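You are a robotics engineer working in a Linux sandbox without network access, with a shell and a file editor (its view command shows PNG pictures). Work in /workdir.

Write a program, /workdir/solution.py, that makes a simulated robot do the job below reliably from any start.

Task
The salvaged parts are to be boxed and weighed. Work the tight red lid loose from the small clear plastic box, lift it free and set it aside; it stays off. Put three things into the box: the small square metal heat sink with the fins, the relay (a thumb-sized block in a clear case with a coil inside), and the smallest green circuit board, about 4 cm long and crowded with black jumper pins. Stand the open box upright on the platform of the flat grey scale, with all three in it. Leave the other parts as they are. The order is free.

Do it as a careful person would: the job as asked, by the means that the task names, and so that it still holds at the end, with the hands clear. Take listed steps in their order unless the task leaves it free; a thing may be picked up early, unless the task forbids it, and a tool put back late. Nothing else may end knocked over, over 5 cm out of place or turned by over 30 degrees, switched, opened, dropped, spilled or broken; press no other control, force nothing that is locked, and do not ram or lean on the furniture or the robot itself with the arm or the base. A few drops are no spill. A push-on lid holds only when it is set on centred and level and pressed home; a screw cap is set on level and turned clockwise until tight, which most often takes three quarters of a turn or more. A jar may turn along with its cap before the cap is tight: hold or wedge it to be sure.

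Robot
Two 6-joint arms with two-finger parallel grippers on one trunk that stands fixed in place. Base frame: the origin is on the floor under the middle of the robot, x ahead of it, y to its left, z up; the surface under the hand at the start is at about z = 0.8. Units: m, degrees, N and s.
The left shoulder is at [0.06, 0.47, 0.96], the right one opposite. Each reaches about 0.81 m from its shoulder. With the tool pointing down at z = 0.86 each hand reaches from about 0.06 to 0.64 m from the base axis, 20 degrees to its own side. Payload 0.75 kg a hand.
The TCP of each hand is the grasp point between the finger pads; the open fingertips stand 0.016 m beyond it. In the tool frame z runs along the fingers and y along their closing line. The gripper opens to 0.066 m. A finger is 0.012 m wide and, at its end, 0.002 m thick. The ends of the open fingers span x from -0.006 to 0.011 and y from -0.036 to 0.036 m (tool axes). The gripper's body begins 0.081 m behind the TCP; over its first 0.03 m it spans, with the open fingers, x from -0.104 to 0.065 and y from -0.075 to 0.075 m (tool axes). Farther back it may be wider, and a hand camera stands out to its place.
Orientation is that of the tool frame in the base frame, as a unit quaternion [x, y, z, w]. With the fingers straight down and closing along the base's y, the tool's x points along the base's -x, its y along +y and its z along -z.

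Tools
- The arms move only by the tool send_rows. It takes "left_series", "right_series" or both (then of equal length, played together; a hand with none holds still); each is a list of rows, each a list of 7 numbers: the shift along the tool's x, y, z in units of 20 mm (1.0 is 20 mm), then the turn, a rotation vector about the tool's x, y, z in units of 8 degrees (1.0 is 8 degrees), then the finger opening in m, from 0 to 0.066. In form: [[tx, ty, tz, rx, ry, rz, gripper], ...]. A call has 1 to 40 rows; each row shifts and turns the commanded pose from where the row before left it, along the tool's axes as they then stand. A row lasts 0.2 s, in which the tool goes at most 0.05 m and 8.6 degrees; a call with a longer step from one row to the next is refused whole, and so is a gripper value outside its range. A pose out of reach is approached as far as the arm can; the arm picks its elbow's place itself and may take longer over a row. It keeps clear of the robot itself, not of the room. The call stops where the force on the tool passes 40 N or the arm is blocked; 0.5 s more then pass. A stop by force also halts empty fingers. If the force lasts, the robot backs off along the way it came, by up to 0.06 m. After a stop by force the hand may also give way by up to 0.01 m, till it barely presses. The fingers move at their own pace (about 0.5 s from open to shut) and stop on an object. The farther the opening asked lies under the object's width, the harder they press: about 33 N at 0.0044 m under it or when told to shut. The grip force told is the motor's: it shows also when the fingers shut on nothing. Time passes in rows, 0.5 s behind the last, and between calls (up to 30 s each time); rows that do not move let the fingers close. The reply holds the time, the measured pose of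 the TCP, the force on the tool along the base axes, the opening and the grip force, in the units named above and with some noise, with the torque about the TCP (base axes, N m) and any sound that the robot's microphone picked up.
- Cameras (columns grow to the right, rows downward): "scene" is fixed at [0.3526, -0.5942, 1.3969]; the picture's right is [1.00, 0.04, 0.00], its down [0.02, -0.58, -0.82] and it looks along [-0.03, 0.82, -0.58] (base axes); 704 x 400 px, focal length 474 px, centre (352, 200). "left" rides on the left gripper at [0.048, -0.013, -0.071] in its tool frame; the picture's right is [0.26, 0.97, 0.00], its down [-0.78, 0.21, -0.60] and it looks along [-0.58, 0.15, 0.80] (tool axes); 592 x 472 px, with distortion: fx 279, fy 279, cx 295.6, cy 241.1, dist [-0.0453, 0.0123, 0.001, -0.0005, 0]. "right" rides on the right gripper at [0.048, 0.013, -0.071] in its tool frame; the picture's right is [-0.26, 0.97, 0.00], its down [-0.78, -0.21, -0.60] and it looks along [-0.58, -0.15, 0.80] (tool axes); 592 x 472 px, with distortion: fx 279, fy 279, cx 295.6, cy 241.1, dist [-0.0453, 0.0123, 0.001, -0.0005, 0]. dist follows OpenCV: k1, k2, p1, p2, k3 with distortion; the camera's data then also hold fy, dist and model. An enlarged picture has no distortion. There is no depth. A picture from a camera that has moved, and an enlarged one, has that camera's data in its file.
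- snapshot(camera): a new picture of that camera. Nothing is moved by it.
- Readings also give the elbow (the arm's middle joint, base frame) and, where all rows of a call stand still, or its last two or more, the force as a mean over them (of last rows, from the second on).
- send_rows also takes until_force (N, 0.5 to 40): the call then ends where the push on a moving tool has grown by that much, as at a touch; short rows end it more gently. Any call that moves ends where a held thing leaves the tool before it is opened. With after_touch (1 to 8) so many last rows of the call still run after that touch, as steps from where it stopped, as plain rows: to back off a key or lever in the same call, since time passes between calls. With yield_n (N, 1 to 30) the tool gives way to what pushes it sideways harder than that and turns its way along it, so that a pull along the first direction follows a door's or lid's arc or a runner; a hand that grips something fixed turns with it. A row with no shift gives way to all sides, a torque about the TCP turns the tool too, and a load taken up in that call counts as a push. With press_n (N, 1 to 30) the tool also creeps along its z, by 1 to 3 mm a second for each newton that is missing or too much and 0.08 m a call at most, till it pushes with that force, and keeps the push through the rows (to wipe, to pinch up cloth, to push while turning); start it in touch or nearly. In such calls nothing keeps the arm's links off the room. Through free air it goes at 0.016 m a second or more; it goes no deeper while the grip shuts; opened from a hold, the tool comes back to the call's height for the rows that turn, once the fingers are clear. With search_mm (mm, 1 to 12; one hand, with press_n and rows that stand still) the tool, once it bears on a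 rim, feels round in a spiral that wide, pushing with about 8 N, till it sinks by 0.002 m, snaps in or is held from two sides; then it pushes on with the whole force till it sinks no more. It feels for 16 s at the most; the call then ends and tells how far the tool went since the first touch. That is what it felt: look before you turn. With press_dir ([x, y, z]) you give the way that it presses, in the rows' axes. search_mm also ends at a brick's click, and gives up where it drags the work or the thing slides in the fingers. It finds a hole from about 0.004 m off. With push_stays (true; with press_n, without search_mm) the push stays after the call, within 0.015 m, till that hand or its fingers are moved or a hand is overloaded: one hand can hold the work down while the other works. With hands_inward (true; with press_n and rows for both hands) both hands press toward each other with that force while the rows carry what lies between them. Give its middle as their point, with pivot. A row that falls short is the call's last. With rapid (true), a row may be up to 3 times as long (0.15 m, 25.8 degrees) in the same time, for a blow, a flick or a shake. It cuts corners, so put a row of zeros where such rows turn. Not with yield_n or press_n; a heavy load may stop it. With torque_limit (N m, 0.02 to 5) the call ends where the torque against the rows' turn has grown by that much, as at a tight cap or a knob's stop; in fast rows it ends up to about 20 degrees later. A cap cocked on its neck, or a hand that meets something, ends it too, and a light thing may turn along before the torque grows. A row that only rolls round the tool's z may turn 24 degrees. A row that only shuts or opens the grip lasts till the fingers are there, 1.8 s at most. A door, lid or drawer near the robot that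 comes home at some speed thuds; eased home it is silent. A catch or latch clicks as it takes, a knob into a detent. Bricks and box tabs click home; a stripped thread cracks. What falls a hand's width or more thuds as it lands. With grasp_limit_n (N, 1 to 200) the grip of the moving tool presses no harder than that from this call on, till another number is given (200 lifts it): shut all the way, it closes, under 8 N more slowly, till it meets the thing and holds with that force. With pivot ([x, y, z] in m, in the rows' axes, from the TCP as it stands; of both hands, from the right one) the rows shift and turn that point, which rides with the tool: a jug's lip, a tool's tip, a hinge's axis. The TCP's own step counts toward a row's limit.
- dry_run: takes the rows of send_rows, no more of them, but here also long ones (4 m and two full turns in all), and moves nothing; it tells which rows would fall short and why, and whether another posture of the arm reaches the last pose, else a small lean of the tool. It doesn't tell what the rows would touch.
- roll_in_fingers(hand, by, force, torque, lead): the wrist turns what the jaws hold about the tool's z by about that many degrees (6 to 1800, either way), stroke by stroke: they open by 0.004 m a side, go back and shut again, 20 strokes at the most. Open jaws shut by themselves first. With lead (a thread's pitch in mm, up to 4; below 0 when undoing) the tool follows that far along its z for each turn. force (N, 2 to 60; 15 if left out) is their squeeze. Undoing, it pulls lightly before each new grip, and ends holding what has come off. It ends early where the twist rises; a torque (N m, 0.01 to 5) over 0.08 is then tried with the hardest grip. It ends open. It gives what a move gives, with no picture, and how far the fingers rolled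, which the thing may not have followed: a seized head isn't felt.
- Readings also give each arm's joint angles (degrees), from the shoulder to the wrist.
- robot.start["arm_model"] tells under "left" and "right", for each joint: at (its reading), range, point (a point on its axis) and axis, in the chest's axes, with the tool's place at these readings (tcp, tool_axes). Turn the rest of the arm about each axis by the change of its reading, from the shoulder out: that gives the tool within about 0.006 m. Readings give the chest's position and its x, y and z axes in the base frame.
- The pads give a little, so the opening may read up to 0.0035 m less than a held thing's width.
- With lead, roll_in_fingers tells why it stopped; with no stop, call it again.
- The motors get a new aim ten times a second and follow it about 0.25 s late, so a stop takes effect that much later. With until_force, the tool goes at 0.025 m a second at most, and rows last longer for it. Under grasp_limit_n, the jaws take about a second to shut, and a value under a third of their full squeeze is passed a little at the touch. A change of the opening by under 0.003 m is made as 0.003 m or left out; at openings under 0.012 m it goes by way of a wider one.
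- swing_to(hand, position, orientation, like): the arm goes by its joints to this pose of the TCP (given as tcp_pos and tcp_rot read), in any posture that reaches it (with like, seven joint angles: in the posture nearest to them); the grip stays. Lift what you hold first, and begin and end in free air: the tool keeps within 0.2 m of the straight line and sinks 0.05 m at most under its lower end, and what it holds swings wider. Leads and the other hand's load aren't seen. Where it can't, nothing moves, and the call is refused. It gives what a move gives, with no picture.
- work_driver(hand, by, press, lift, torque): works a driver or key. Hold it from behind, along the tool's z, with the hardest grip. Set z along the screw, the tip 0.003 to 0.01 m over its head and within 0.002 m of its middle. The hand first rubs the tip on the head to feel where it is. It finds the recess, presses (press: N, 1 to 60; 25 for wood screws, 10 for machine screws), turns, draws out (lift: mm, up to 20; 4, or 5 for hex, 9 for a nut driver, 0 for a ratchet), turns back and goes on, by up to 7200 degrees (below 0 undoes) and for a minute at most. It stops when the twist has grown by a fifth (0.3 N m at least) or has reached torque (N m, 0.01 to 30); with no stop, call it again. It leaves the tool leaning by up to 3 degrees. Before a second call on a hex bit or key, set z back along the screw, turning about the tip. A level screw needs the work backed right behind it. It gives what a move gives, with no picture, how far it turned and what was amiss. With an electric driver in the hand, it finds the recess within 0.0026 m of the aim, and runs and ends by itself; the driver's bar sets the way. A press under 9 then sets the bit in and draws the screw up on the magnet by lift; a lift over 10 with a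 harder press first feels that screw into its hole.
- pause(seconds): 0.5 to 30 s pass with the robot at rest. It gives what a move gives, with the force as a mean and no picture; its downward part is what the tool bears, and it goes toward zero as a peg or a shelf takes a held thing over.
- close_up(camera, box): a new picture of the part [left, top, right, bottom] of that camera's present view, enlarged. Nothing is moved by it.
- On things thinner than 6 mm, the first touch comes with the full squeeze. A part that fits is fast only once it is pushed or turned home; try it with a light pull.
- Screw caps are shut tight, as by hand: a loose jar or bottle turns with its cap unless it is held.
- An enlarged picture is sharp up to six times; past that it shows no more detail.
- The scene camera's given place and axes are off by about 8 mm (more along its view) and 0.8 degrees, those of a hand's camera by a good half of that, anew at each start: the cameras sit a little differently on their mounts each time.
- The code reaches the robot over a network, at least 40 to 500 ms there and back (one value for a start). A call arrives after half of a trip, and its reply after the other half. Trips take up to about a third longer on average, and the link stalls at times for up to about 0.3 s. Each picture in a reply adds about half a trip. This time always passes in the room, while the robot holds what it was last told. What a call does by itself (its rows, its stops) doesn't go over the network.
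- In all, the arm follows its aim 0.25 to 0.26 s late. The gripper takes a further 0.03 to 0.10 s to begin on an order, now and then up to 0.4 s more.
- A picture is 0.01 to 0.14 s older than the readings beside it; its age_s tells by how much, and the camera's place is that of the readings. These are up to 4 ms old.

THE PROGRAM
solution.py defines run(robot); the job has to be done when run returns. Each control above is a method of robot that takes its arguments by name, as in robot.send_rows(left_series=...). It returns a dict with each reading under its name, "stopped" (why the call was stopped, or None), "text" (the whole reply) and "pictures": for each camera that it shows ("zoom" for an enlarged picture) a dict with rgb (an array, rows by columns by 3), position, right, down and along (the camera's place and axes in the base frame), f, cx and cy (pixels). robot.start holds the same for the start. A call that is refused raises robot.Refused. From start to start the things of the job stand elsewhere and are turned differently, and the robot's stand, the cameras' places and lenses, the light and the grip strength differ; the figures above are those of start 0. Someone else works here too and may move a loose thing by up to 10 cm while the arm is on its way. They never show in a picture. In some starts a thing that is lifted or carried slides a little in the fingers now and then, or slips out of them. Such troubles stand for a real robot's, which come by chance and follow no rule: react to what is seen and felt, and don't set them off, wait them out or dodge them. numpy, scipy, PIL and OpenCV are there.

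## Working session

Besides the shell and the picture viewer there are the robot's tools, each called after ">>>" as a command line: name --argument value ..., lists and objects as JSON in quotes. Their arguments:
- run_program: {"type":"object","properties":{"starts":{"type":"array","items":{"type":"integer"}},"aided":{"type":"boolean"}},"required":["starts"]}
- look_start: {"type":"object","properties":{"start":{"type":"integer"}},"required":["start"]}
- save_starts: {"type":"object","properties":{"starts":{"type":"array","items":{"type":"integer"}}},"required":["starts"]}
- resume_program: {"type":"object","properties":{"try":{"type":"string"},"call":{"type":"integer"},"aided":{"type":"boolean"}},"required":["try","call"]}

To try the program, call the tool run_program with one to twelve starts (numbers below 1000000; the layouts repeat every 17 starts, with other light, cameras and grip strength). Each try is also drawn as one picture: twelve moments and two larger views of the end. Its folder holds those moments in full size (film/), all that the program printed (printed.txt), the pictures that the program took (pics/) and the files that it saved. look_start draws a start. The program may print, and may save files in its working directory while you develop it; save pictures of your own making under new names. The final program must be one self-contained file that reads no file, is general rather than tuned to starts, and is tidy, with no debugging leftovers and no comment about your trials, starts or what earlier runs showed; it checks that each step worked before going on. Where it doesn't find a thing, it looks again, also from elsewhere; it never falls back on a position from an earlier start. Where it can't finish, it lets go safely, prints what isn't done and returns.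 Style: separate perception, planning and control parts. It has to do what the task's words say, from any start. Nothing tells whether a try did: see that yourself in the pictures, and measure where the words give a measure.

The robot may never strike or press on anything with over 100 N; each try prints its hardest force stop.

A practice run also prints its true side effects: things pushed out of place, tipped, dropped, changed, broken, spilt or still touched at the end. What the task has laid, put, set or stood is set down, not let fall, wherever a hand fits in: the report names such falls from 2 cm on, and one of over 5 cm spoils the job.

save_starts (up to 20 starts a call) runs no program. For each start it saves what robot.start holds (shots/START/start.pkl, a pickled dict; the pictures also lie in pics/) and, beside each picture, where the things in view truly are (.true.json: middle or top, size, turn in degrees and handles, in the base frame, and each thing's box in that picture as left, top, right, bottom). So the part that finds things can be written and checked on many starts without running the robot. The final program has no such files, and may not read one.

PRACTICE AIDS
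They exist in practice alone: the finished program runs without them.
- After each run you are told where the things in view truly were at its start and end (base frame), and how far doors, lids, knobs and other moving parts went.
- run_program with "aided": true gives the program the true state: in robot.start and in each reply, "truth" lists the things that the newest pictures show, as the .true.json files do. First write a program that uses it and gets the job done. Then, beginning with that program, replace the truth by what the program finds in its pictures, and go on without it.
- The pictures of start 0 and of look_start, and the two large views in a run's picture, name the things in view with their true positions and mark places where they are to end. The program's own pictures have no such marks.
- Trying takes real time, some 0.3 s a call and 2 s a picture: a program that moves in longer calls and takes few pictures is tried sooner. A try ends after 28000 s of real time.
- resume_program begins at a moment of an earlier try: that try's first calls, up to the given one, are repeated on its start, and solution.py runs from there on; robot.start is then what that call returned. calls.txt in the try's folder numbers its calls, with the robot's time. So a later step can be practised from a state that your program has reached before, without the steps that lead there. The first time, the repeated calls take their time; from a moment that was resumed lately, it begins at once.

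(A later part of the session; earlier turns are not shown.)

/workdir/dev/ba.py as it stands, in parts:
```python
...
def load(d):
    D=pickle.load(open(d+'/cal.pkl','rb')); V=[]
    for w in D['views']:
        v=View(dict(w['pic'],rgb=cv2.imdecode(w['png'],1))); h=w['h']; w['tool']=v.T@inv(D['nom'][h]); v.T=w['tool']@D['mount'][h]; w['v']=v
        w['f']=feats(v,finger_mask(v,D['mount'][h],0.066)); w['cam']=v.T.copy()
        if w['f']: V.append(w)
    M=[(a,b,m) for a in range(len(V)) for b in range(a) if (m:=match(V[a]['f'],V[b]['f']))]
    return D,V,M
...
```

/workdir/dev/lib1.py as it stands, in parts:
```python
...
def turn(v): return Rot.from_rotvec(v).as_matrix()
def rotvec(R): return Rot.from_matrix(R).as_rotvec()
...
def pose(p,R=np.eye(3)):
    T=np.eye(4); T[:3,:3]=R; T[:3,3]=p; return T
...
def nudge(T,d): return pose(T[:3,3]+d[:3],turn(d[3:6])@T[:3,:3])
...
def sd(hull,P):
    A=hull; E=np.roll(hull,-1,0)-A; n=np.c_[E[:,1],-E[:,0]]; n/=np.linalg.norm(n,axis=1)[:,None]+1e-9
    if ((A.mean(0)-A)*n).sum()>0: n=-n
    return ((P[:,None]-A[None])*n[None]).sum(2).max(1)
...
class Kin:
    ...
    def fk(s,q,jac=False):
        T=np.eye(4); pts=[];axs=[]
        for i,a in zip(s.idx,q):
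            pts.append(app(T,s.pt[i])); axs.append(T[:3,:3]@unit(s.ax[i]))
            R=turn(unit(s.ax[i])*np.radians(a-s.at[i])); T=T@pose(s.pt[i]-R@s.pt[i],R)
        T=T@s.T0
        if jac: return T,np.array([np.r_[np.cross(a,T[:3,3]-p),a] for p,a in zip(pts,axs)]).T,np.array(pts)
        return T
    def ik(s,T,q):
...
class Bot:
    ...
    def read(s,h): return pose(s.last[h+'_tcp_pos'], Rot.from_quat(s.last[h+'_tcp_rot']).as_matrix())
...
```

View /workdir/dev/b.png

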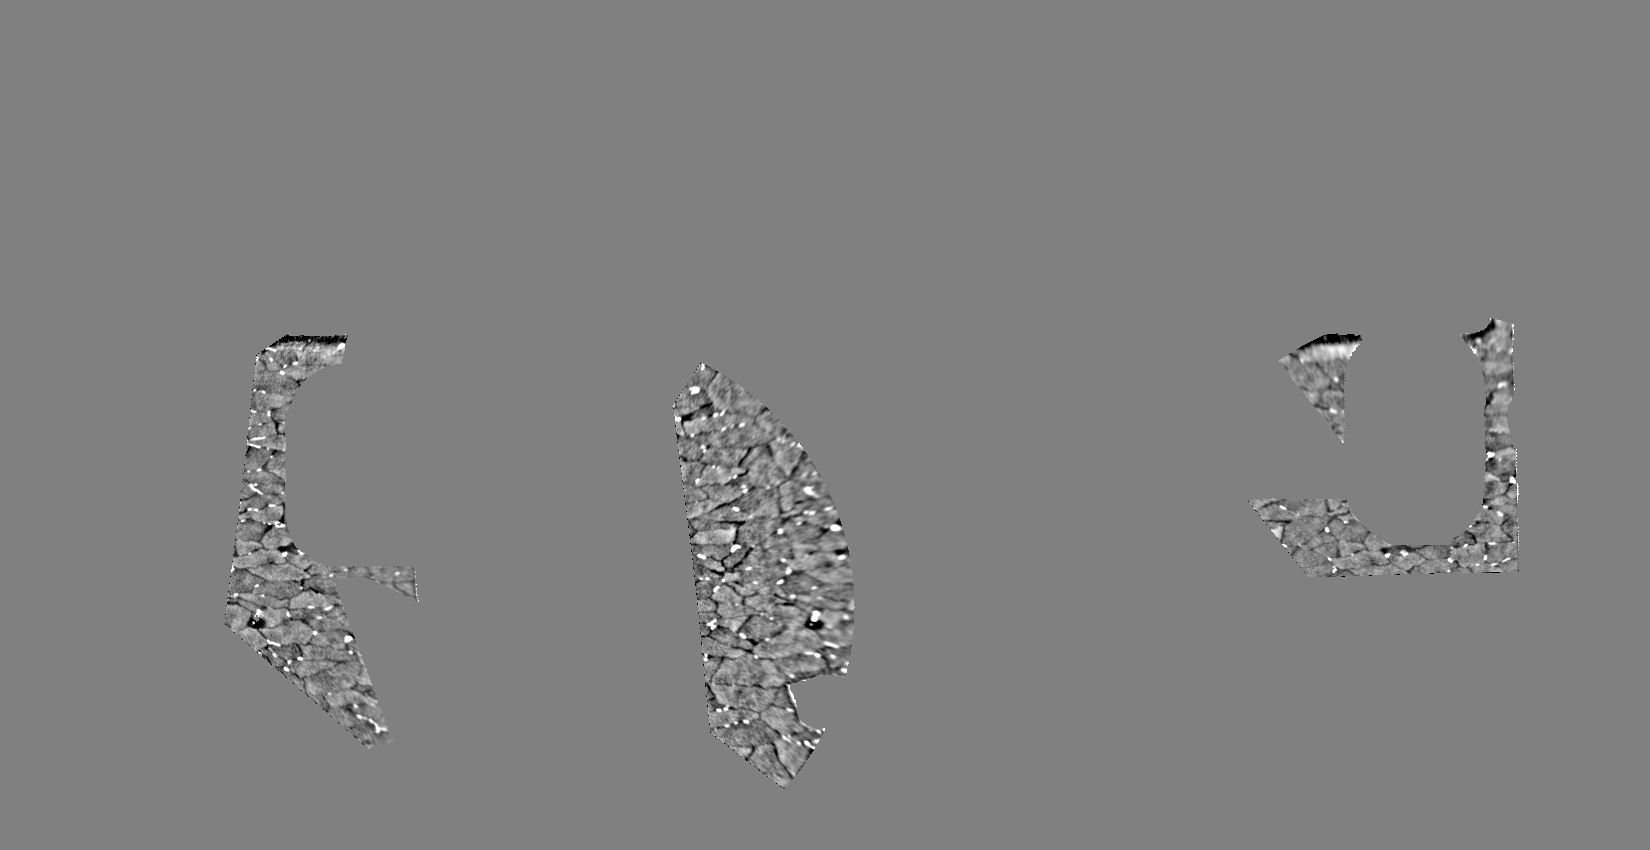

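```bash
cd /workdir && cat > dev/ba2.py <<'EOF'
import sys
exec(open('dev/lib1.py').read())
def hit(T,ray):
    d=ray@T[:3,:3].T; return T[:3,3]+d*((0.8-T[2,3])/d[:,2])[:,None]
def hitJ(T,P):
    r=P-T[:3,3]; A=np.zeros((len(r),3,6)); A[:,:,:3]=np.eye(3)
    for k in range(3): A[:,:,3+k]=np.cross(np.eye(3)[k],r)
    return A[:,:2]-(r[:,:2]/r[:,2:])[:,:,None]*A[:,2:]
def solve(d):
    mount,nom,model,chest,V,M=pickle.load(open(d+'/m.pkl','rb')); n=len(V); x=np.zeros((n,6))
    W=np.tile(1/np.array([.01]*3+[.05]*3)**2,n)
    for it,c in enumerate([30,10,3,1,1,.7,.7]):
        H=np.diag(W); g=W*x.ravel(); T=[nudge(w['cam'],e) for w,e in zip(V,x)]; al=[]
        for a,b,(i,j) in M:
            i,j=i[:60],j[:60]
            A=hit(T[a],V[a]['f']['ray'][i]); B=hit(T[b],V[b]['f']['ray'][j]); s=np.hypot(V[a]['f']['s'][i],V[b]['f']['s'][j])*.5
            r=(A-B)[:,:2]/s[:,None]; w=1/np.sqrt(1+(r*r).sum(1)/c**2); al.append(np.linalg.norm(A-B,axis=1))
            J=(np.concatenate([hitJ(T[a],(A+B)/2),-hitJ(T[b],(A+B)/2)],2)*(w/s)[:,None,None]).reshape(-1,12); ix=np.r_[6*a:6*a+6,6*b:6*b+6]
            H[np.ix_(ix,ix)]+=J.T@J; g[ix]+=J.T@(r*w[:,None]).ravel()
        x-=np.linalg.solve(H,g).reshape(n,6)
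    print('median resid mm',np.median(np.concatenate(al))*1000)
    links=[sum(len(m[2][0]) for m in M if k in m[:2]) for k in range(n)]
    out=[dict(h=w['h'],q=w['q'],tool=w['tool'],cam=nudge(w['cam'],e),C=w['C'],F=w['F']) for w,e,l in zip(V,x,links) if l>1000]
    pickle.dump((mount,nom,model,chest,out),open(d+'/p.pkl','wb'))
for d in sys.argv[1:]: solve(d)
EOF
python3 dev/ba2.py runs/025_start14 runs/025_start5
cat > dev/ba3.py <<'EOF'
import sys
exec(open('dev/lib1.py').read())
def torques(K,q):
    T,J,p=K.fk(q,True); ax=J[3:].T
    ms=[(p[2],2),(p[4],4),(T[:3,3]-0.11*T[:3,2],6)]
    return np.array([[np.cross(m-p[j],[0,0,-1])@ax[j] if j<n else 0 for m,n in ms] for j in range(6)])
def fit(d,mode,show=False):
    mount,nom,model,chest,V=pickle.load(open(d+'/p.pkl','rb'))
    K={h:Kin(model[h],np.array(chest)) for h in mount}
    for w in V: w['J']=K[w['h']].fk(w['q'],True)[1]; w['tq']=torques(K[w['h']],w['q'])
    def dq(w,p):
        tq=w['tq']; t=tq@[0.6,0.6,1.0]
        e=p[:6].copy()
        if mode>=1: e+=p[6:12]*t
        if mode>=2: e+=p[12:18]*np.tanh(t/0.005)
        if mode>=3: e+=p[18:24]*np.radians(w['q'])
        return e
    N=24
    def res(x,raw=False):
        S=x[:4]; out=[]
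        for w in V:
            k=int(w['h']=='right'); p=x[4+k*(N+6):4+(k+1)*(N+6)]
            P=nudge(w['tool'],w['J']@dq(w,p))@nudge(mount[w['h']],p[N:])
            C=w['cam'].copy(); c=np.array([.42,0,.8]); R=turn([0,0,S[2]]); C=pose(c+(1+S[3])*R@(C[:3,3]-c)+[S[0],S[1],0],R@C[:3,:3])
            out.append(np.r_[(C-P)[:3,3]*1000,np.degrees(rotvec(C[:3,:3]@P[:3,:3].T))])
        if raw: return np.array(out)
        pr=np.r_[[.03]*6,[.3]*6,[.02]*6,[.02]*6,[.002]*3,[.005]*3]
        return np.r_[(np.array(out)/[.5,.5,.5,.15,.15,.15]).ravel(),x[4:]/np.r_[pr,pr],x[:4]/.05]
    x=least_squares(res,np.zeros(4+2*(N+6)),x_scale=.01,loss='soft_l1',max_nfev=12).x; R=res(x,True)
    print(d[-7:],'mode',mode,'rms',np.sqrt((R**2).mean(0)).round(2),'sim',(x[:4]*1000).round(1))
    if show:
        for k in(0,1):
            p=x[4+k*(N+6):4+(k+1)*(N+6)]; print('  bias',np.degrees(p[:6]).round(2),'flex',np.degrees(p[6:12]).round(1),'play',np.degrees(p[12:18]).round(2),'gain%',(100*p[18:24]).round(2),'mount',(p[N:N+3]*1000).round(1),np.degrees(p[N+3:]).round(2))
for d in sys.argv[1:]:
    for m in range(4): fit(d,m,m>0)
EOF
python3 dev/ba3.py runs/025_start14 runs/025_start5
```

```text
median resid mm 0.33716099600653776
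median resid mm 0.3756493661461483
start14 mode 0 rms [0.51 0.67 0.75 0.27 0.29 0.24] sim [ 0.8 -5.1 -5.  -1.1]
start14 mode 1 rms [0.7  1.   0.92 0.63 0.53 0.33] sim [ 1.5 -3.6 -2.1 -1. ]
  bias [ 0.6   0.11 -0.36 -0.67 -0.99  0.32] flex [-0.   0.3 -0.2  0.  -0.  -0. ] play [ 0.  0.  0. -0. -0. -0.] gain% [ 0. -0.  0. -0.  0. -0.] mount [-1.2 -1.3 -1.5] [-0.01 -0.08 -0.3 ]
  bias [-0.48  0.25  0.07 -0.77  0.63  0.21] flex [ 0.   0.1  0.  -0.   0.   0. ] play [-0. -0.  0. -0. -0.  0.] gain% [-0.  0. -0. -0.  0.  0.] mount [-3.4  1.1 -1.2] [0.58 0.01 0.2 ]
start14 mode 2 rms [0.81 1.13 1.01 0.72 0.62 0.42] sim [ 1.9 -3.2 -1.1 -1.1]
  bias [ 0.47  0.09 -0.24 -0.47 -0.77  0.24] flex [ 0.   0.2 -0.1  0.  -0.  -0. ] play [ 0.    0.09 -0.24  0.1  -0.1  -0.  ] gain% [-0.  0. -0. -0. -0.  0.] mount [-1.1 -1.6 -1.4] [-0.03 -0.07 -0.22]
  bias [-0.48  0.16  0.01 -0.56  0.46  0.19] flex [ 0.  0.  0. -0.  0.  0.] play [ 0.    0.16  0.01 -0.34  0.24  0.  ] gain% [ 0.  0.  0. -0.  0. -0.] mount [-3.6  0.8 -1. ] [0.54 0.02 0.18]
start14 mode 3 rms [0.47 0.38 0.56 0.17 0.19 0.12] sim [-0.5 -6.1 -7.8  0. ]
  bias [ 1.09  0.06 -0.37 -1.38 -1.35  0.78] flex [ 0.   0.2 -0.2 -0.  -0.1  0. ] play [-0.    0.06 -0.36 -0.04 -0.02  0.  ] gain% [ 0.14  0.23  0.38 -0.09  0.13 -0.04] mount [-1.7 -0.3 -1.9] [ 0.14  0.07 -0.43]
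  bias [ 0.28  0.18 -0.44 -2.43  1.37  1.23] flex [-0.   0.1 -0.2 -0.   0.   0. ] play [-0.    0.17 -0.43  0.18 -0.1   0.  ] gain% [-0.47  0.24  0.91  0.04  0.49 -0.39] mount [-1.9  1.6 -2.9] [0.02 0.19 0.98]
_start5 mode 0 rms [1.54 1.57 1.85 1.3  2.41 0.87] sim [-1.5  0.7 -1.1 -4.2]
_start5 mode 1 rms [1.51 1.57 1.86 1.3  2.44 0.89] sim [-1.4  0.7 -1.1 -3.7]
  bias [ 0.48  0.17 -0.5   0.47 -0.82  0.09] flex [ 0.   0.1 -0.2  0.  -0.   0. ] play [ 0. -0. -0. -0.  0.  0.] gain% [ 0.  0.  0. -0. -0. -0.] mount [-1.6  0.1 -0.6] [ 0.18 -0.03 -0.09]
  bias [ 0.79  0.07 -0.32 -1.31 -0.25 -0.53] flex [ 0.   0.1 -0.1 -0.  -0.   0. ] play [-0. -0.  0.  0. -0.  0.] gain% [ 0. -0.  0.  0.  0. -0.] mount [-2.9  3.6 -1.1] [ 0.42 -0.15 -0.53]
_start5 mode 2 rms [0.99 1.05 1.14 1.08 0.47 0.57] sim [ 1.7  2.6  4.3 -3.9]
  bias [ 0.16  0.18 -0.29  0.45 -0.92  0.09] flex [ 0.  -0.  -0.1 -0.   0.   0. ] play [ 0.    0.18 -0.28 -0.05 -0.01  0.  ] gain% [-0.  0. -0.  0. -0.  0.] mount [-1.9  0.3 -0.9] [ 0.22 -0.01 -0.07]
  bias [ 1.39  0.25 -0.64 -3.71 -0.86 -0.36] flex [ 0.   0.2 -0.3 -0.  -0.   0. ] play [-0.    0.25 -0.64 -1.42  0.2   0.01] gain% [ 0.  0.  0. -0.  0. -0.] mount [-0.1  3.2 -0.6] [ 1.12 -0.55 -0.34]
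_start5 mode 3 rms [1.13 1.   1.66 1.24 1.53 0.67] sim [-1.5  1.3 -0.9 -2.9]
  bias [ 0.27  0.05 -0.15  0.46 -0.41  0.08] flex [ 0.   0.  -0.1 -0.  -0.  -0. ] play [ 0.    0.05 -0.15 -0.01 -0.07 -0.  ] gain% [ 0.44  0.03 -0.1  -0.03 -0.68  0.03] mount [-1.8  0.4 -0.6] [ 0.19 -0.03 -0.08]
  bias [ 0.41  0.11 -0.21 -1.97 -0.24 -0.51] flex [ 0.   0.1 -0.1 -0.   0.   0. ] play [-0.    0.11 -0.21 -0.96  0.24  0.01] gain% [ 1.4  -0.02 -0.44  0.57 -0.34  0.08] mount [-1.4  3.4 -0.2] [ 0.62 -0.2  -0.51]
```

```bash
cd /workdir && cat > dev/ba3.py <<'EOF'
import sys
exec(open('dev/lib1.py').read())
def torques(K,q):
    T,J,p=K.fk(q,True); ax=J[3:].T
    ms=[(p[2],2),(p[4],4),(T[:3,3]-0.11*T[:3,2],6)]
    return np.array([[np.cross(m-p[j],[0,0,-1])@ax[j] if j<n else 0 for m,n in ms] for j in range(6)])
def skew(v): return np.array([[0,-v[2],v[1]],[v[2],0,-v[0]],[-v[1],v[0],0]])
def fit(d,use,show=False):
    mount,nom,model,chest,V=pickle.load(open(d+'/p.pkl','rb'))
    K={h:Kin(model[h],np.array(chest)) for h in mount}; A=[];Y=[]
    names=['bias','flex','play','gain','fric','sin','cos']; sd=dict(bias=.03,flex=.3,play=.02,gain=.02,fric=.02,sin=.01,cos=.01); N=6*len(names)+6
    for w in V:
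        h=w['h']; J=K[h].fk(w['q'],True)[1]; t=torques(K[h],w['q'])@[.6,.6,1]; P=w['tool']@mount[h]; C=w['cam']
        S=np.eye(6); S[:3,3:]=-skew(P[:3,3]-w['tool'][:3,3]); Jc=S@J; R=w['tool'][:3,:3]
        qc=K[h].ik(w['C'],w['q'])[0]-K[h].ik(w['tool'],w['q'])[0]; q=np.radians(w['q'])
        f=dict(bias=np.ones(6),flex=t,play=np.tanh(t/.005),gain=q,fric=np.tanh(qc/.2),sin=np.sin(q),cos=np.cos(q))
        row=np.zeros((6,4+2*N)); o=4+N*(h=='right')
        row[:,o:o+N]=np.hstack([Jc*f[n]*(n in use) for n in names]+[np.kron(np.eye(2),R)])
        r=C[:3,3]-[.42,0,.8]; row[0,0]=row[1,1]=1; row[:3,2]=np.cross([0,0,1],r); row[5,2]=1; row[:3,3]=r
        A.append(row); Y.append(np.r_[(C-P)[:3,3],rotvec(C[:3,:3]@P[:3,:3].T)])
    A=np.array(A);Y=np.array(Y); s=np.array([.0005]*3+[.0026]*3); pr=np.r_[np.repeat([sd[n] for n in names],6),[.003]*3,[.005]*3]; pr=np.r_[[.05]*4,pr,pr]; w=np.ones(len(Y))
    for _ in range(10):
        B=(A/s[None,:,None]*w[:,None,None]).reshape(-1,A.shape[2]); x=np.linalg.solve(B.T@B+np.diag(pr**-2.),B.T@(Y/s*w[:,None]).ravel())
        R=Y-A@x; e=np.sqrt(((R/s)**2).mean(1)); w=1/np.sqrt(1+(e/1.5)**2)**1.5
    u=np.array([1000]*3+[57.3]*3); ok=e<4
    print(d[-7:],use,'raw',(np.sqrt((Y[ok]**2).mean(0))*u).round(1),'rms',(np.sqrt((R[ok]**2).mean(0))*u).round(2),'out',(~ok).sum(),'sim',(x[:4]*1000).round(1))
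    if show:
        for k in(0,1):
            p=x[4+k*N:4+(k+1)*N]; print('  ',*[(n,np.degrees(p[6*i:6*i+6]).round(2).tolist()) for i,n in enumerate(names) if n in use],'mount',(p[-6:]*u).round(1))
        for v,r in zip(V,R):
            if np.sqrt(((r/s)**2).mean())>4: print('   out',v['h'],v['q'],(r*u).round(1))
for d in sys.argv[1:]:
    for m in (['bias'],['bias','flex'],['bias','flex','play'],['bias','flex','gain'],['bias','flex','fric'],['bias','flex','play','gain','fric','sin','cos']): fit(d,m,len(m)==2 or m[-1]=='play')
EOF
python3 dev/ba3.py runs/025_start14 runs/025_start5
```

```text
start14 ['bias'] raw [3.9 2.8 1.9 1.6 1.2 0.9] rms [0.43 0.43 0.58 0.13 0.08 0.07] out 0 sim [1.3 6.4 8.  1. ]
start14 ['bias', 'flex'] raw [3.9 2.8 1.9 1.6 1.2 0.9] rms [0.43 0.4  0.59 0.11 0.09 0.05] out 0 sim [1.  6.  7.8 1.5]
   ('bias', [1.23, 0.31, -0.11, -1.42, -1.38, 1.26]) ('flex', [0.0, 0.06, -0.46, -1.66, -0.82, 0.0]) mount [-1.8  0.  -2.2  0.1 -0.  -0. ]
   ('bias', [-0.04, 0.55, 0.65, -1.88, 1.25, 1.8]) ('flex', [0.0, -0.27, -0.93, -4.33, -1.53, 0.05]) mount [-2.1  1.  -2.7  0.3  0.1  0. ]
start14 ['bias', 'flex', 'play'] raw [3.9 2.8 1.9 1.6 1.2 0.9] rms [0.44 0.39 0.58 0.11 0.1  0.05] out 0 sim [1.  6.1 7.9 1.4]
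   ('bias', [1.23, 0.21, -0.1, -1.42, -1.38, 1.26]) ('flex', [0.0, 0.06, -0.39, -1.78, 0.13, 0.0]) ('play', [0.0, 0.1, -0.04, 0.0, -0.04, 0.0]) mount [-1.8  0.  -2.2  0.1 -0.  -0. ]
   ('bias', [-0.04, 0.38, 0.48, -1.87, 1.26, 1.81]) ('flex', [0.0, -0.26, -1.01, -2.39, -0.98, 0.04]) ('play', [0.0, 0.17, 0.21, -0.08, -0.03, 0.04]) mount [-2.1  1.  -2.7  0.3  0.1  0. ]
start14 ['bias', 'flex', 'gain'] raw [3.9 2.8 1.9 1.6 1.2 0.9] rms [0.36 0.3  0.55 0.08 0.08 0.07] out 0 sim [-0.3  6.3  7.  -1.1]
start14 ['bias', 'flex', 'fric'] raw [3.9 2.8 1.9 1.6 1.2 0.9] rms [0.4  0.39 0.59 0.1  0.09 0.05] out 0 sim [1.  6.  7.9 1.7]
start14 ['bias', 'flex', 'play', 'gain', 'fric', 'sin', 'cos'] raw [3.9 2.8 1.9 1.6 1.2 0.9] rms [0.31 0.26 0.51 0.08 0.07 0.06] out 0 sim [-0.7  6.4  6.9 -1.5]
_start5 ['bias'] raw [3.8 6.6 3.7 1.8 3.6 1.9] rms [0.44 0.29 0.33 0.07 0.09 0.07] out 0 sim [-1.1 -2.2 -5.4  2.7]
_start5 ['bias', 'flex'] raw [3.8 6.6 3.7 1.8 3.6 1.9] rms [0.44 0.3  0.31 0.07 0.09 0.07] out 0 sim [-1.2 -2.3 -5.6  2.9]
   ('bias', [0.19, 0.27, -0.55, 0.46, -0.98, 0.24]) ('flex', [0.0, 0.05, 0.05, -1.38, -0.31, -0.04]) mount [-1.8 -0.  -1.3  0.2 -0.  -0. ]
   ('bias', [1.99, 0.8, -0.7, -6.4, -0.7, 1.08]) ('flex', [0.0, -0.21, -0.34, 0.39, 0.45, 0.37]) mount [-2.3  0.8 -1.6  0.2  0.1  0. ]
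_start5 ['bias', 'flex', 'play'] raw [3.8 6.6 3.7 1.8 3.6 1.9] rms [0.44 0.29 0.31 0.07 0.09 0.07] out 0 sim [-1.3 -2.3 -5.6  2.8]
   ('bias', [0.19, 0.19, -0.39, 0.46, -0.98, 0.24]) ('flex', [0.0, 0.04, 0.08, -1.75, 1.06, -0.04]) ('play', [0.0, 0.08, -0.17, 0.02, -0.03, -0.03]) mount [-1.9 -0.  -1.3  0.2 -0.  -0. ]
   ('bias', [1.99, 0.55, -0.5, -6.4, -0.68, 1.09]) ('flex', [0.0, -0.2, -0.31, 1.19, 1.59, 0.36]) ('play', [0.0, 0.24, -0.22, -0.04, -0.05, 0.32]) mount [-2.2  0.8 -1.6  0.1  0.2  0. ]
_start5 ['bias', 'flex', 'gain'] raw [3.8 6.6 3.7 1.8 3.6 1.9] rms [0.32 0.26 0.28 0.07 0.07 0.06] out 0 sim [-2.5 -1.9 -6.5 -0.2]
_start5 ['bias', 'flex', 'fric'] raw [3.8 6.6 3.7 1.8 3.6 1.9] rms [0.43 0.3  0.3  0.07 0.09 0.07] out 0 sim [-1.2 -2.3 -5.4  2.9]
_start5 ['bias', 'flex', 'play', 'gain', 'fric', 'sin', 'cos'] raw [3.8 6.6 3.7 1.8 3.6 1.9] rms [0.3  0.25 0.26 0.06 0.07 0.06] out 0 sim [-2.7 -1.8 -6.4 -0.3]
```

```bash
cd /workdir; ls; ls dev; ls runs | tail -8; cat dev/lib1.py
```

```text
dev
pics
runs
shots
solution.py
start0
a.png
b.png
ba.py
ba2.py
ba3.py
e1.py
e10.py
e11.py
e12.py
e13.py
e14.py
e15.py
e16.py
e17.py
e2.py
e3.py
e4.py
e5.py
e6.py
e7.py
e7b.py
e8.py
e9.py
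fit2.py
fitfinger.py
fitshape.py
harness.py
lib0.py
lib1.py
m1.png
m2.png
mont.py
nom.py
ov.py
shape.pkl
show_truth.py
t_kin.py
019_start13
020_start14
021_start14
022_start14
023_start14
024_start14
025_start14
025_start5
import numpy as np, cv2, json, os, pickle
from scipy.spatial.transform import Rotation as Rot
from scipy.optimize import least_squares
np.set_printoptions(precision=4, suppress=True, linewidth=200)
def log(*a):
    with open('log.txt','a') as f: print(*a,file=f)
def truth(reply):
    return {a['name']:a for a in reply['truth']}
VERB=False
def tr(r):
    T=truth(r) if 'truth' in r else {}
    return ' '.join('%s[%d %d %d y%d t%d]'%(k[-3:],*np.round(np.array(T[k]['centre'])*1000),T[k]['yaw'],T[k]['tilt']) for k in('parts box','lid') if k in T)
def unit(v):
    v=np.asarray(v,float); return v/np.linalg.norm(v)
def frame(z, y):
    z=unit(z); y=np.array(y,float); y=unit(y-z*(y@z))
    return np.column_stack([np.cross(y,z),y,z])
def turn(v): return Rot.from_rotvec(v).as_matrix()
def rotvec(R): return Rot.from_matrix(R).as_rotvec()
def rz(deg): return turn([0,0,np.radians(deg)])
def pose(p,R=np.eye(3)):
    T=np.eye(4); T[:3,:3]=R; T[:3,3]=p; return T
def inv(T): return pose(-T[:3,:3].T@T[:3,3],T[:3,:3].T)
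def app(T,P): return np.asarray(P)@T[:3,:3].T+T[:3,3]
def nudge(T,d): return pose(T[:3,3]+d[:3],turn(d[3:6])@T[:3,:3])
def aim(yaw,pitch,roll=0):
    """tool pointing at heading yaw, pitch below horizontal; roll 0: camera underneath"""
    p=np.radians(pitch)
    return rz(yaw)@frame([np.cos(p),0,-np.sin(p)],[0,1,0])@rz(roll)

class View:
    def __init__(s,pic):
        s.rgb=pic['rgb']; s.f=pic['f']; s.c=np.array([pic['cx'],pic['cy']]); s.dist=pic.get('dist')
        R=Rot.from_matrix(np.column_stack([pic['right'],pic['down'],pic['along']])).as_matrix()
        s.T=pose(pic['position'],R)
    def project(s,P,T=None):
        Q=app(inv(s.T if T is None else T),np.atleast_2d(P))
        z=np.maximum(Q[:,2],1e-3); x=Q[:,0]/z; y=Q[:,1]/z
        if s.dist is not None:
            k1,k2,p1,p2,k3=s.dist; r2=np.minimum(x*x+y*y,3); g=1+k1*r2+k2*r2*r2+k3*r2**3
            x,y=x*g+2*p1*x*y+p2*(r2+2*x*x), y*g+p1*(r2+2*y*y)+2*p2*x*y
        return np.column_stack([x,y])*s.f+s.c
    def flat(s,uv):
        q=(np.atleast_2d(uv)-s.c)/s.f
        if s.dist is not None: q=cv2.undistortPoints(q[:,None].astype(np.float64),np.eye(3),np.array(s.dist))[:,0]
        return q
    def hit(s,uv,z,T=None):
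        T=s.T if T is None else T
        q=s.flat(uv); d=np.c_[q,np.ones(len(q))]@T[:3,:3].T
        return T[:3,3]+d*((z-T[2,3])/d[:,2])[:,None]

FING=np.array([[19.64,22.71,-30],[10.17,0.44,18.31],[0.40,0.08,17.39],[-20.51,5.65,-40]])*1e-3
def finger_line(w,sg,far=1.0):
    D,A,B,C=FING
    P=np.vstack([np.linspace(A+(D-A)*far,A,6),np.linspace(B,B+(C-B)*far,6)])
    P[:,1]=sg*(P[:,1]+w/2); return P
def segd(P,uv):
    A=uv[:-1];E=uv[1:]-A
    t=np.clip(((P[:,None]-A)*E).sum(2)/(E*E).sum(1),0,1)
    return np.linalg.norm(P[:,None]-A-t[...,None]*E,axis=2).min(1)
def calib(v,mount,w):
    g=cv2.GaussianBlur(v.rgb.astype(np.float32).mean(2),(0,0),0.7)
    g4=cv2.resize(g,None,fx=4,fy=4,interpolation=cv2.INTER_CUBIC)
    thr=(np.median(g[60:140,200:400])+np.percentile(g[250:400],20))/2
    cs=cv2.findContours((g4<thr).astype(np.uint8),cv2.RETR_EXTERNAL,cv2.CHAIN_APPROX_NONE)[0]
    c=(np.vstack([c[:,0] for c in cs if len(c)>1500])+0.5)/4
    pts={}
    for sg in(-1,1):
        tip=v.project([0.002,sg*w/2,0.016],mount)[0]; mid=v.project([0.002,0,0.016],mount)[0][0]
        p=c[np.linalg.norm(c-tip,axis=1)<110]; pts[sg]=p[(p[:,0]-mid)*sg>0][::8]
    def res(d): return np.r_[np.concatenate([segd(pts[sg],v.project(finger_line(w,sg),nudge(mount,d))) for sg in pts]),d[:3]/0.003,d[3:]/0.003]
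    d=np.zeros(6)
    for fs in(10,2,.7): d=least_squares(res,d,loss='cauchy',f_scale=fs,x_scale=0.003,max_nfev=25).x
    log('mount',d[:3]*1000,np.degrees(d[3:]),np.median(np.abs(res(d))))
    return nudge(mount,d)
def finger_mask(v,mount,w,grow=6):
    m=np.zeros(v.rgb.shape[:2],np.uint8)
    for sg in(-1,1):
        uv=v.project(finger_line(w,sg),mount)
        a=uv[5]+unit(uv[3]-uv[5])*900; b=uv[6]+unit(uv[9]-uv[6])*900
        cv2.fillPoly(m,[np.int32([a,uv[5],uv[6],b,(a+b)-uv[5]])],1)
        hump=np.array([[x,sg*(w/2+y),z] for x,z in[(0.032,-0.034),(0.038,-0.044),(0.036,-0.06),(0,-0.06),(0,-0.03)] for y in(0.003,0.034)])
        cv2.fillConvexPoly(m,cv2.convexHull(np.int32(v.project(hump,mount))),1)
    return cv2.dilate(m,np.ones((2*grow+1,2*grow+1),np.uint8))>0
def ring(a,b,r,z,n=6):
    pts=[]
    for k,(sx,sy) in enumerate([(1,1),(-1,1),(-1,-1),(1,-1)]):
        for t in np.linspace(0,np.pi/2,n+1)+k*np.pi/2:
            pts.append([sx*(a-r)+r*np.cos(t),sy*(b-r)+r*np.sin(t),z])
    return np.array(pts)
LID=[np.vstack([ring(.045,.065,.0294,.043),ring(.045,.065,.0294,.0576),ring(.0441,.0641,.0285,.0593),ring(.0421,.0621,.0265,.06)])]+[np.array([[x,sg*y,z] for x in(-.025,.025) for y in (.0631,.0651) for z in (.0335,.0545)]) for sg in (1,-1)]
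def sd(hull,P):
    A=hull; E=np.roll(hull,-1,0)-A; n=np.c_[E[:,1],-E[:,0]]; n/=np.linalg.norm(n,axis=1)[:,None]+1e-9
    if ((A.mean(0)-A)*n).sum()>0: n=-n
    return ((P[:,None]-A[None])*n[None]).sum(2).max(1)
def hull(uv): return uv[cv2.convexHull(uv.astype(np.float32),returnPoints=False)[:,0]]
def redpts(v,hide=None):
    im=cv2.GaussianBlur(v.rgb.astype(np.float32),(0,0),.8)
    red=im[...,0]-im[...,1]-1.5*np.maximum(im[...,1]-im[...,2],0)-np.maximum(im[...,2]-im[...,1],0)
    m=(red>0.2*im[...,1]+4).astype(np.uint8)
    m=cv2.morphologyEx(m,cv2.MORPH_OPEN,np.ones((3,3)))
    m=((red>0.42*cv2.dilate(red,np.ones((7,7))))&(cv2.dilate(m,np.ones((3,3)))>0)|(cv2.erode(m,np.ones((5,5)))>0)).astype(np.uint8)
    c=max(cv2.findContours(m,cv2.RETR_EXTERNAL,cv2.CHAIN_APPROX_NONE)[0],key=cv2.contourArea)[:,0]
    H,W=m.shape
    c=c[(c[:,0]>2)&(c[:,1]>2)&(c[:,0]<W-3)&(c[:,1]<H-3)]
    if hide is not None: c=c[~hide[c[:,1],c[:,0]]]
    return c[::3]+0.5
def fit_lid(v,Tcam,Tlid,hide=None,sp=0.008,sr=0.05):
    pts=redpts(v,hide); W=[app(Tlid,P) for P in LID]
    def res(d):
        T=nudge(Tcam,d)
        return np.r_[np.min([sd(hull(v.project(P,T)),pts) for P in W],0)+0.45,d[:3]/sp,d[3:]/sr]
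    d=np.zeros(6)
    for fs in(50,6,1.2): d=least_squares(res,d,loss='cauchy',f_scale=fs,x_scale=0.01,max_nfev=30).x
    return nudge(Tcam,d),np.percentile(np.abs(res(d)),[50,90]),pts

class Kin:
    def __init__(s,m,chest):
        s.at=np.array(m['at']); s.rng=np.array(m['range']); s.idx=[0,1,3,4,5,6]
        s.pt=np.array(m['point'])+chest; s.ax=np.array(m['axis'])
        s.T0=pose(np.array(m['tcp'])+chest,Rot.from_matrix(np.array(m['tool_axes']).T).as_matrix())
    def fk(s,q,jac=False):
        T=np.eye(4); pts=[];axs=[]
        for i,a in zip(s.idx,q):
            pts.append(app(T,s.pt[i])); axs.append(T[:3,:3]@unit(s.ax[i]))
            R=turn(unit(s.ax[i])*np.radians(a-s.at[i])); T=T@pose(s.pt[i]-R@s.pt[i],R)
        T=T@s.T0
        if jac: return T,np.array([np.r_[np.cross(a,T[:3,3]-p),a] for p,a in zip(pts,axs)]).T,np.array(pts)
        return T
    def ik(s,T,q):
        q=np.array(q,float)
        for _ in range(60):
            F,J,_p=s.fk(q,True); e=np.r_[T[:3,3]-F[:3,3],rotvec(T[:3,:3]@F[:3,:3].T)*.2]; J[3:]*=.2
            if np.linalg.norm(e)<1e-4: break
            dq=np.degrees(np.linalg.solve(J.T@J+1e-4*np.eye(6),J.T@e)); q+=dq*min(1,15/np.abs(dq).max())
            q=np.clip(q,s.rng[s.idx,0],s.rng[s.idx,1])
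        return q,np.linalg.norm(e)

class Bot:
    def __init__(s, robot):
        s.r=robot; s.last=robot.start; s.cmd={}; s.grip={}; s.nom={}; s.mount={}; s.off={}; s.n=0
        for h in ('left','right'):
            s.cmd[h]=s.read(h); s.grip[h]=s.last[h+'_gripper_width']; s.off[h]=np.zeros(6)
            sg=1 if h=='right' else -1
            s.nom[h]=pose([0.0479,sg*0.0128,-0.0705],frame([-0.5762,-sg*0.1528,0.8029],[-0.7761,-sg*0.2056,-0.5962])); s.mount[h]=s.nom[h]
    def read(s,h): return pose(s.last[h+'_tcp_pos'], Rot.from_quat(s.last[h+'_tcp_rot']).as_matrix())
    def true(s,h): return nudge(s.read(h),s.off[h])
    def rows(s,T0,T,g,n):
        rv=rotvec(T0[:3,:3].T@T[:3,:3])/n; out=[]; Rc=T0[:3,:3]
        for i in range(n):
            out.append([float(v) for v in [*(Rc.T@(T[:3,3]-T0[:3,3])/n/0.02),*(np.degrees(rv)/8),g]]); Rc=Rc@turn(rv)
        return out
    def count(s,T0,T,step,deg): return int(max(1,np.ceil(np.linalg.norm(T[:3,3]-T0[:3,3])/step),np.ceil(np.degrees(np.linalg.norm(rotvec(T0[:3,:3].T@T[:3,:3])))/deg)))
    def send(s,h,T=None,g=None,step=0.03,deg=7,hold=0,**kw):
        T=s.cmd[h] if T is None else T; g=s.grip[h] if g is None else g
        rows=s.rows(s.cmd[h],T,g,s.count(s.cmd[h],T,step,deg))+[[0,0,0,0,0,0,g]]*hold
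        s.last=s.r.send_rows(**{h+'_series':rows},**kw); s.n+=1
        s.cmd[h]=T; s.grip[h]=g; s.report(h)
        if s.last['stopped']:
            for k in s.cmd:
                if k==h or 'measured one' in s.last['stopped'] and '(%s hand)'%k in s.last['stopped']: s.cmd[k]=s.read(k)
        return s.last
    def shift(s,h,d,**kw): return s.send(h,nudge(s.cmd[h],np.r_[d,0,0,0]),**kw)
    def goto(s,h,p,R,fix=0,tol=0.001,**kw):
        T=nudge(pose(p,R),-s.off[h]); s.send(h,T,**kw)
        for _ in range(fix):
            e=T[:3,3]-s.read(h)[:3,3]
            if np.linalg.norm(e)<tol: break
            s.shift(h,e)
    def go_on(s,h,p,R=None,fix=0,tol=0.001,**kw):
        """move by the measured error, keeping the present command lead"""
        for _ in range(fix+1):
            t=s.true(h); e=np.array(p)-t[:3,3]
            if _ and np.linalg.norm(e)<tol: break
            s.send(h,nudge(s.cmd[h],np.r_[e,np.zeros(3) if R is None else rotvec(R@t[:3,:3].T)]),**kw)
    def swing(s,h,p,R,like=None):
        T=nudge(pose(p,R),-s.off[h]); kw={} if like is None else dict(like=[float(v) for v in np.insert(like,2,0)])
        s.last=s.r.swing_to(hand=h,position=T[:3,3].tolist(),orientation=Rot.from_matrix(T[:3,:3]).as_quat().tolist(),**kw); s.cmd[h]=T; s.n+=1; s.report(h)
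    def report(s,h):
        T=s.read(h); C=s.cmd[h]; L=s.last
        with open('track.txt','a') as f: print(json.dumps(dict(h=h,T=T.tolist(),C=C.tolist(),q=L[h+'_joint angles'],F=L[h+'_wrist_force'],st=L['stopped'])),file=f)
        log(s.n,h[0],'t%.1f'%L['time_s'],'p',(s.true(h)[:3,3]*1000).round(1),'e',np.round((T-C)[:3,3]*1000,1),np.round(np.degrees(rotvec(T[:3,:3]@C[:3,:3].T)),1),'F',L[h+'_wrist_force'],'w',L[h+'_gripper_width'],L[h+'_finger_force'],'q',[int(a) for a in np.delete(L[h+'_joint angles'],2)] if VERB else '',tr(L),L['stopped'] or '',*[l for l in L['text'].split('\n') if not l.startswith(('left','right','chest','time_s'))])
    def snap(s,h):
        r=s.r.snapshot(camera=h); s.n+=1; v=View(r['pictures'][h]); s.truth=truth(r) if 'truth' in r else None
        if h!='scene': v.tool=v.T@inv(s.nom[h]); v.T=nudge(v.tool,s.off[h])@s.mount[h]
        return v
    def zoom(s,P,half=70,cam='scene',v=None):
        v=v or View(s.r.start['pictures']['scene']); u,w=v.project(P)[0]; H,W=v.rgb.shape[:2]; hh=half*H/W
        u=np.clip(u,half,W-half); w=np.clip(w,hh,H-hh)
        r=s.r.close_up(camera=cam,box=[int(u-half),int(w-hh),int(u+half),int(w+hh)]); s.n+=1
        if 'truth' in r:
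            T=truth(r); log('   truth',tr(r)); s.truth=T
        return View(r['pictures']['zoom'])
    def calib(s,h):
        sg=1 if h=='left' else -1
        s.goto(h,[0.42,sg*0.3,1.12],aim(0,90)); s.goto(h,[0.55,sg*0.3,1.3],aim(0,-17),step=0.045,deg=8.4)
        s.mount[h]=calib(s.snap(h),s.nom[h],0.066)
        s.goto(h,[0.38,sg*0.3,1.05],aim(0,90),step=0.045,deg=8.4)
    def locate(s,h,Tlid):
        v=s.snap(h); hide=finger_mask(v,s.mount[h],s.last[h+'_gripper_width'])
        Tc,q,pts=fit_lid(v,v.T,Tlid,hide); Tt=Tc@inv(s.mount[h])
        if q[0]>1.5: log('BAD FIT',q); return
        s.off[h]=np.r_[Tt[:3,3]-v.tool[:3,3],rotvec(Tt[:3,:3]@v.tool[:3,:3].T)]
        log('  locate',h,(s.off[h][:3]*1000).round(1),np.degrees(s.off[h][3:]).round(1),q.round(2),len(pts),'tool',(Tt[:3,3]*1000).round(1))
        im=(255*(v.rgb[:,:,::-1]/255.)**.7).astype(np.uint8).copy(); im[hide]=im[hide]*.8+[30,0,0]
        for P in LID: cv2.polylines(im,[np.int32((hull(v.project(app(Tlid,P),Tc))-.5)*16)],True,(0,255,0),1,cv2.LINE_AA,4)
        cv2.imwrite('loc%03d.png'%s.n,im)
def lidpose(t): return pose([t['centre'][0],t['centre'][1],0.8],rz(t['yaw']+90))

def res(*a):
    with open('res.txt','a') as f: print(*a,file=f)
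def heard(r): return ' '.join(l[7:] for l in r['text'].split('\n') if l.startswith('heard'))
def rel(r):
    T=truth(r)
    return ' '.join('%s%d/t%d'%(k[-3],round(T[k]['centre'][2]*1000),T[k]['tilt']) for k in('parts box','lid') if k in T)
```

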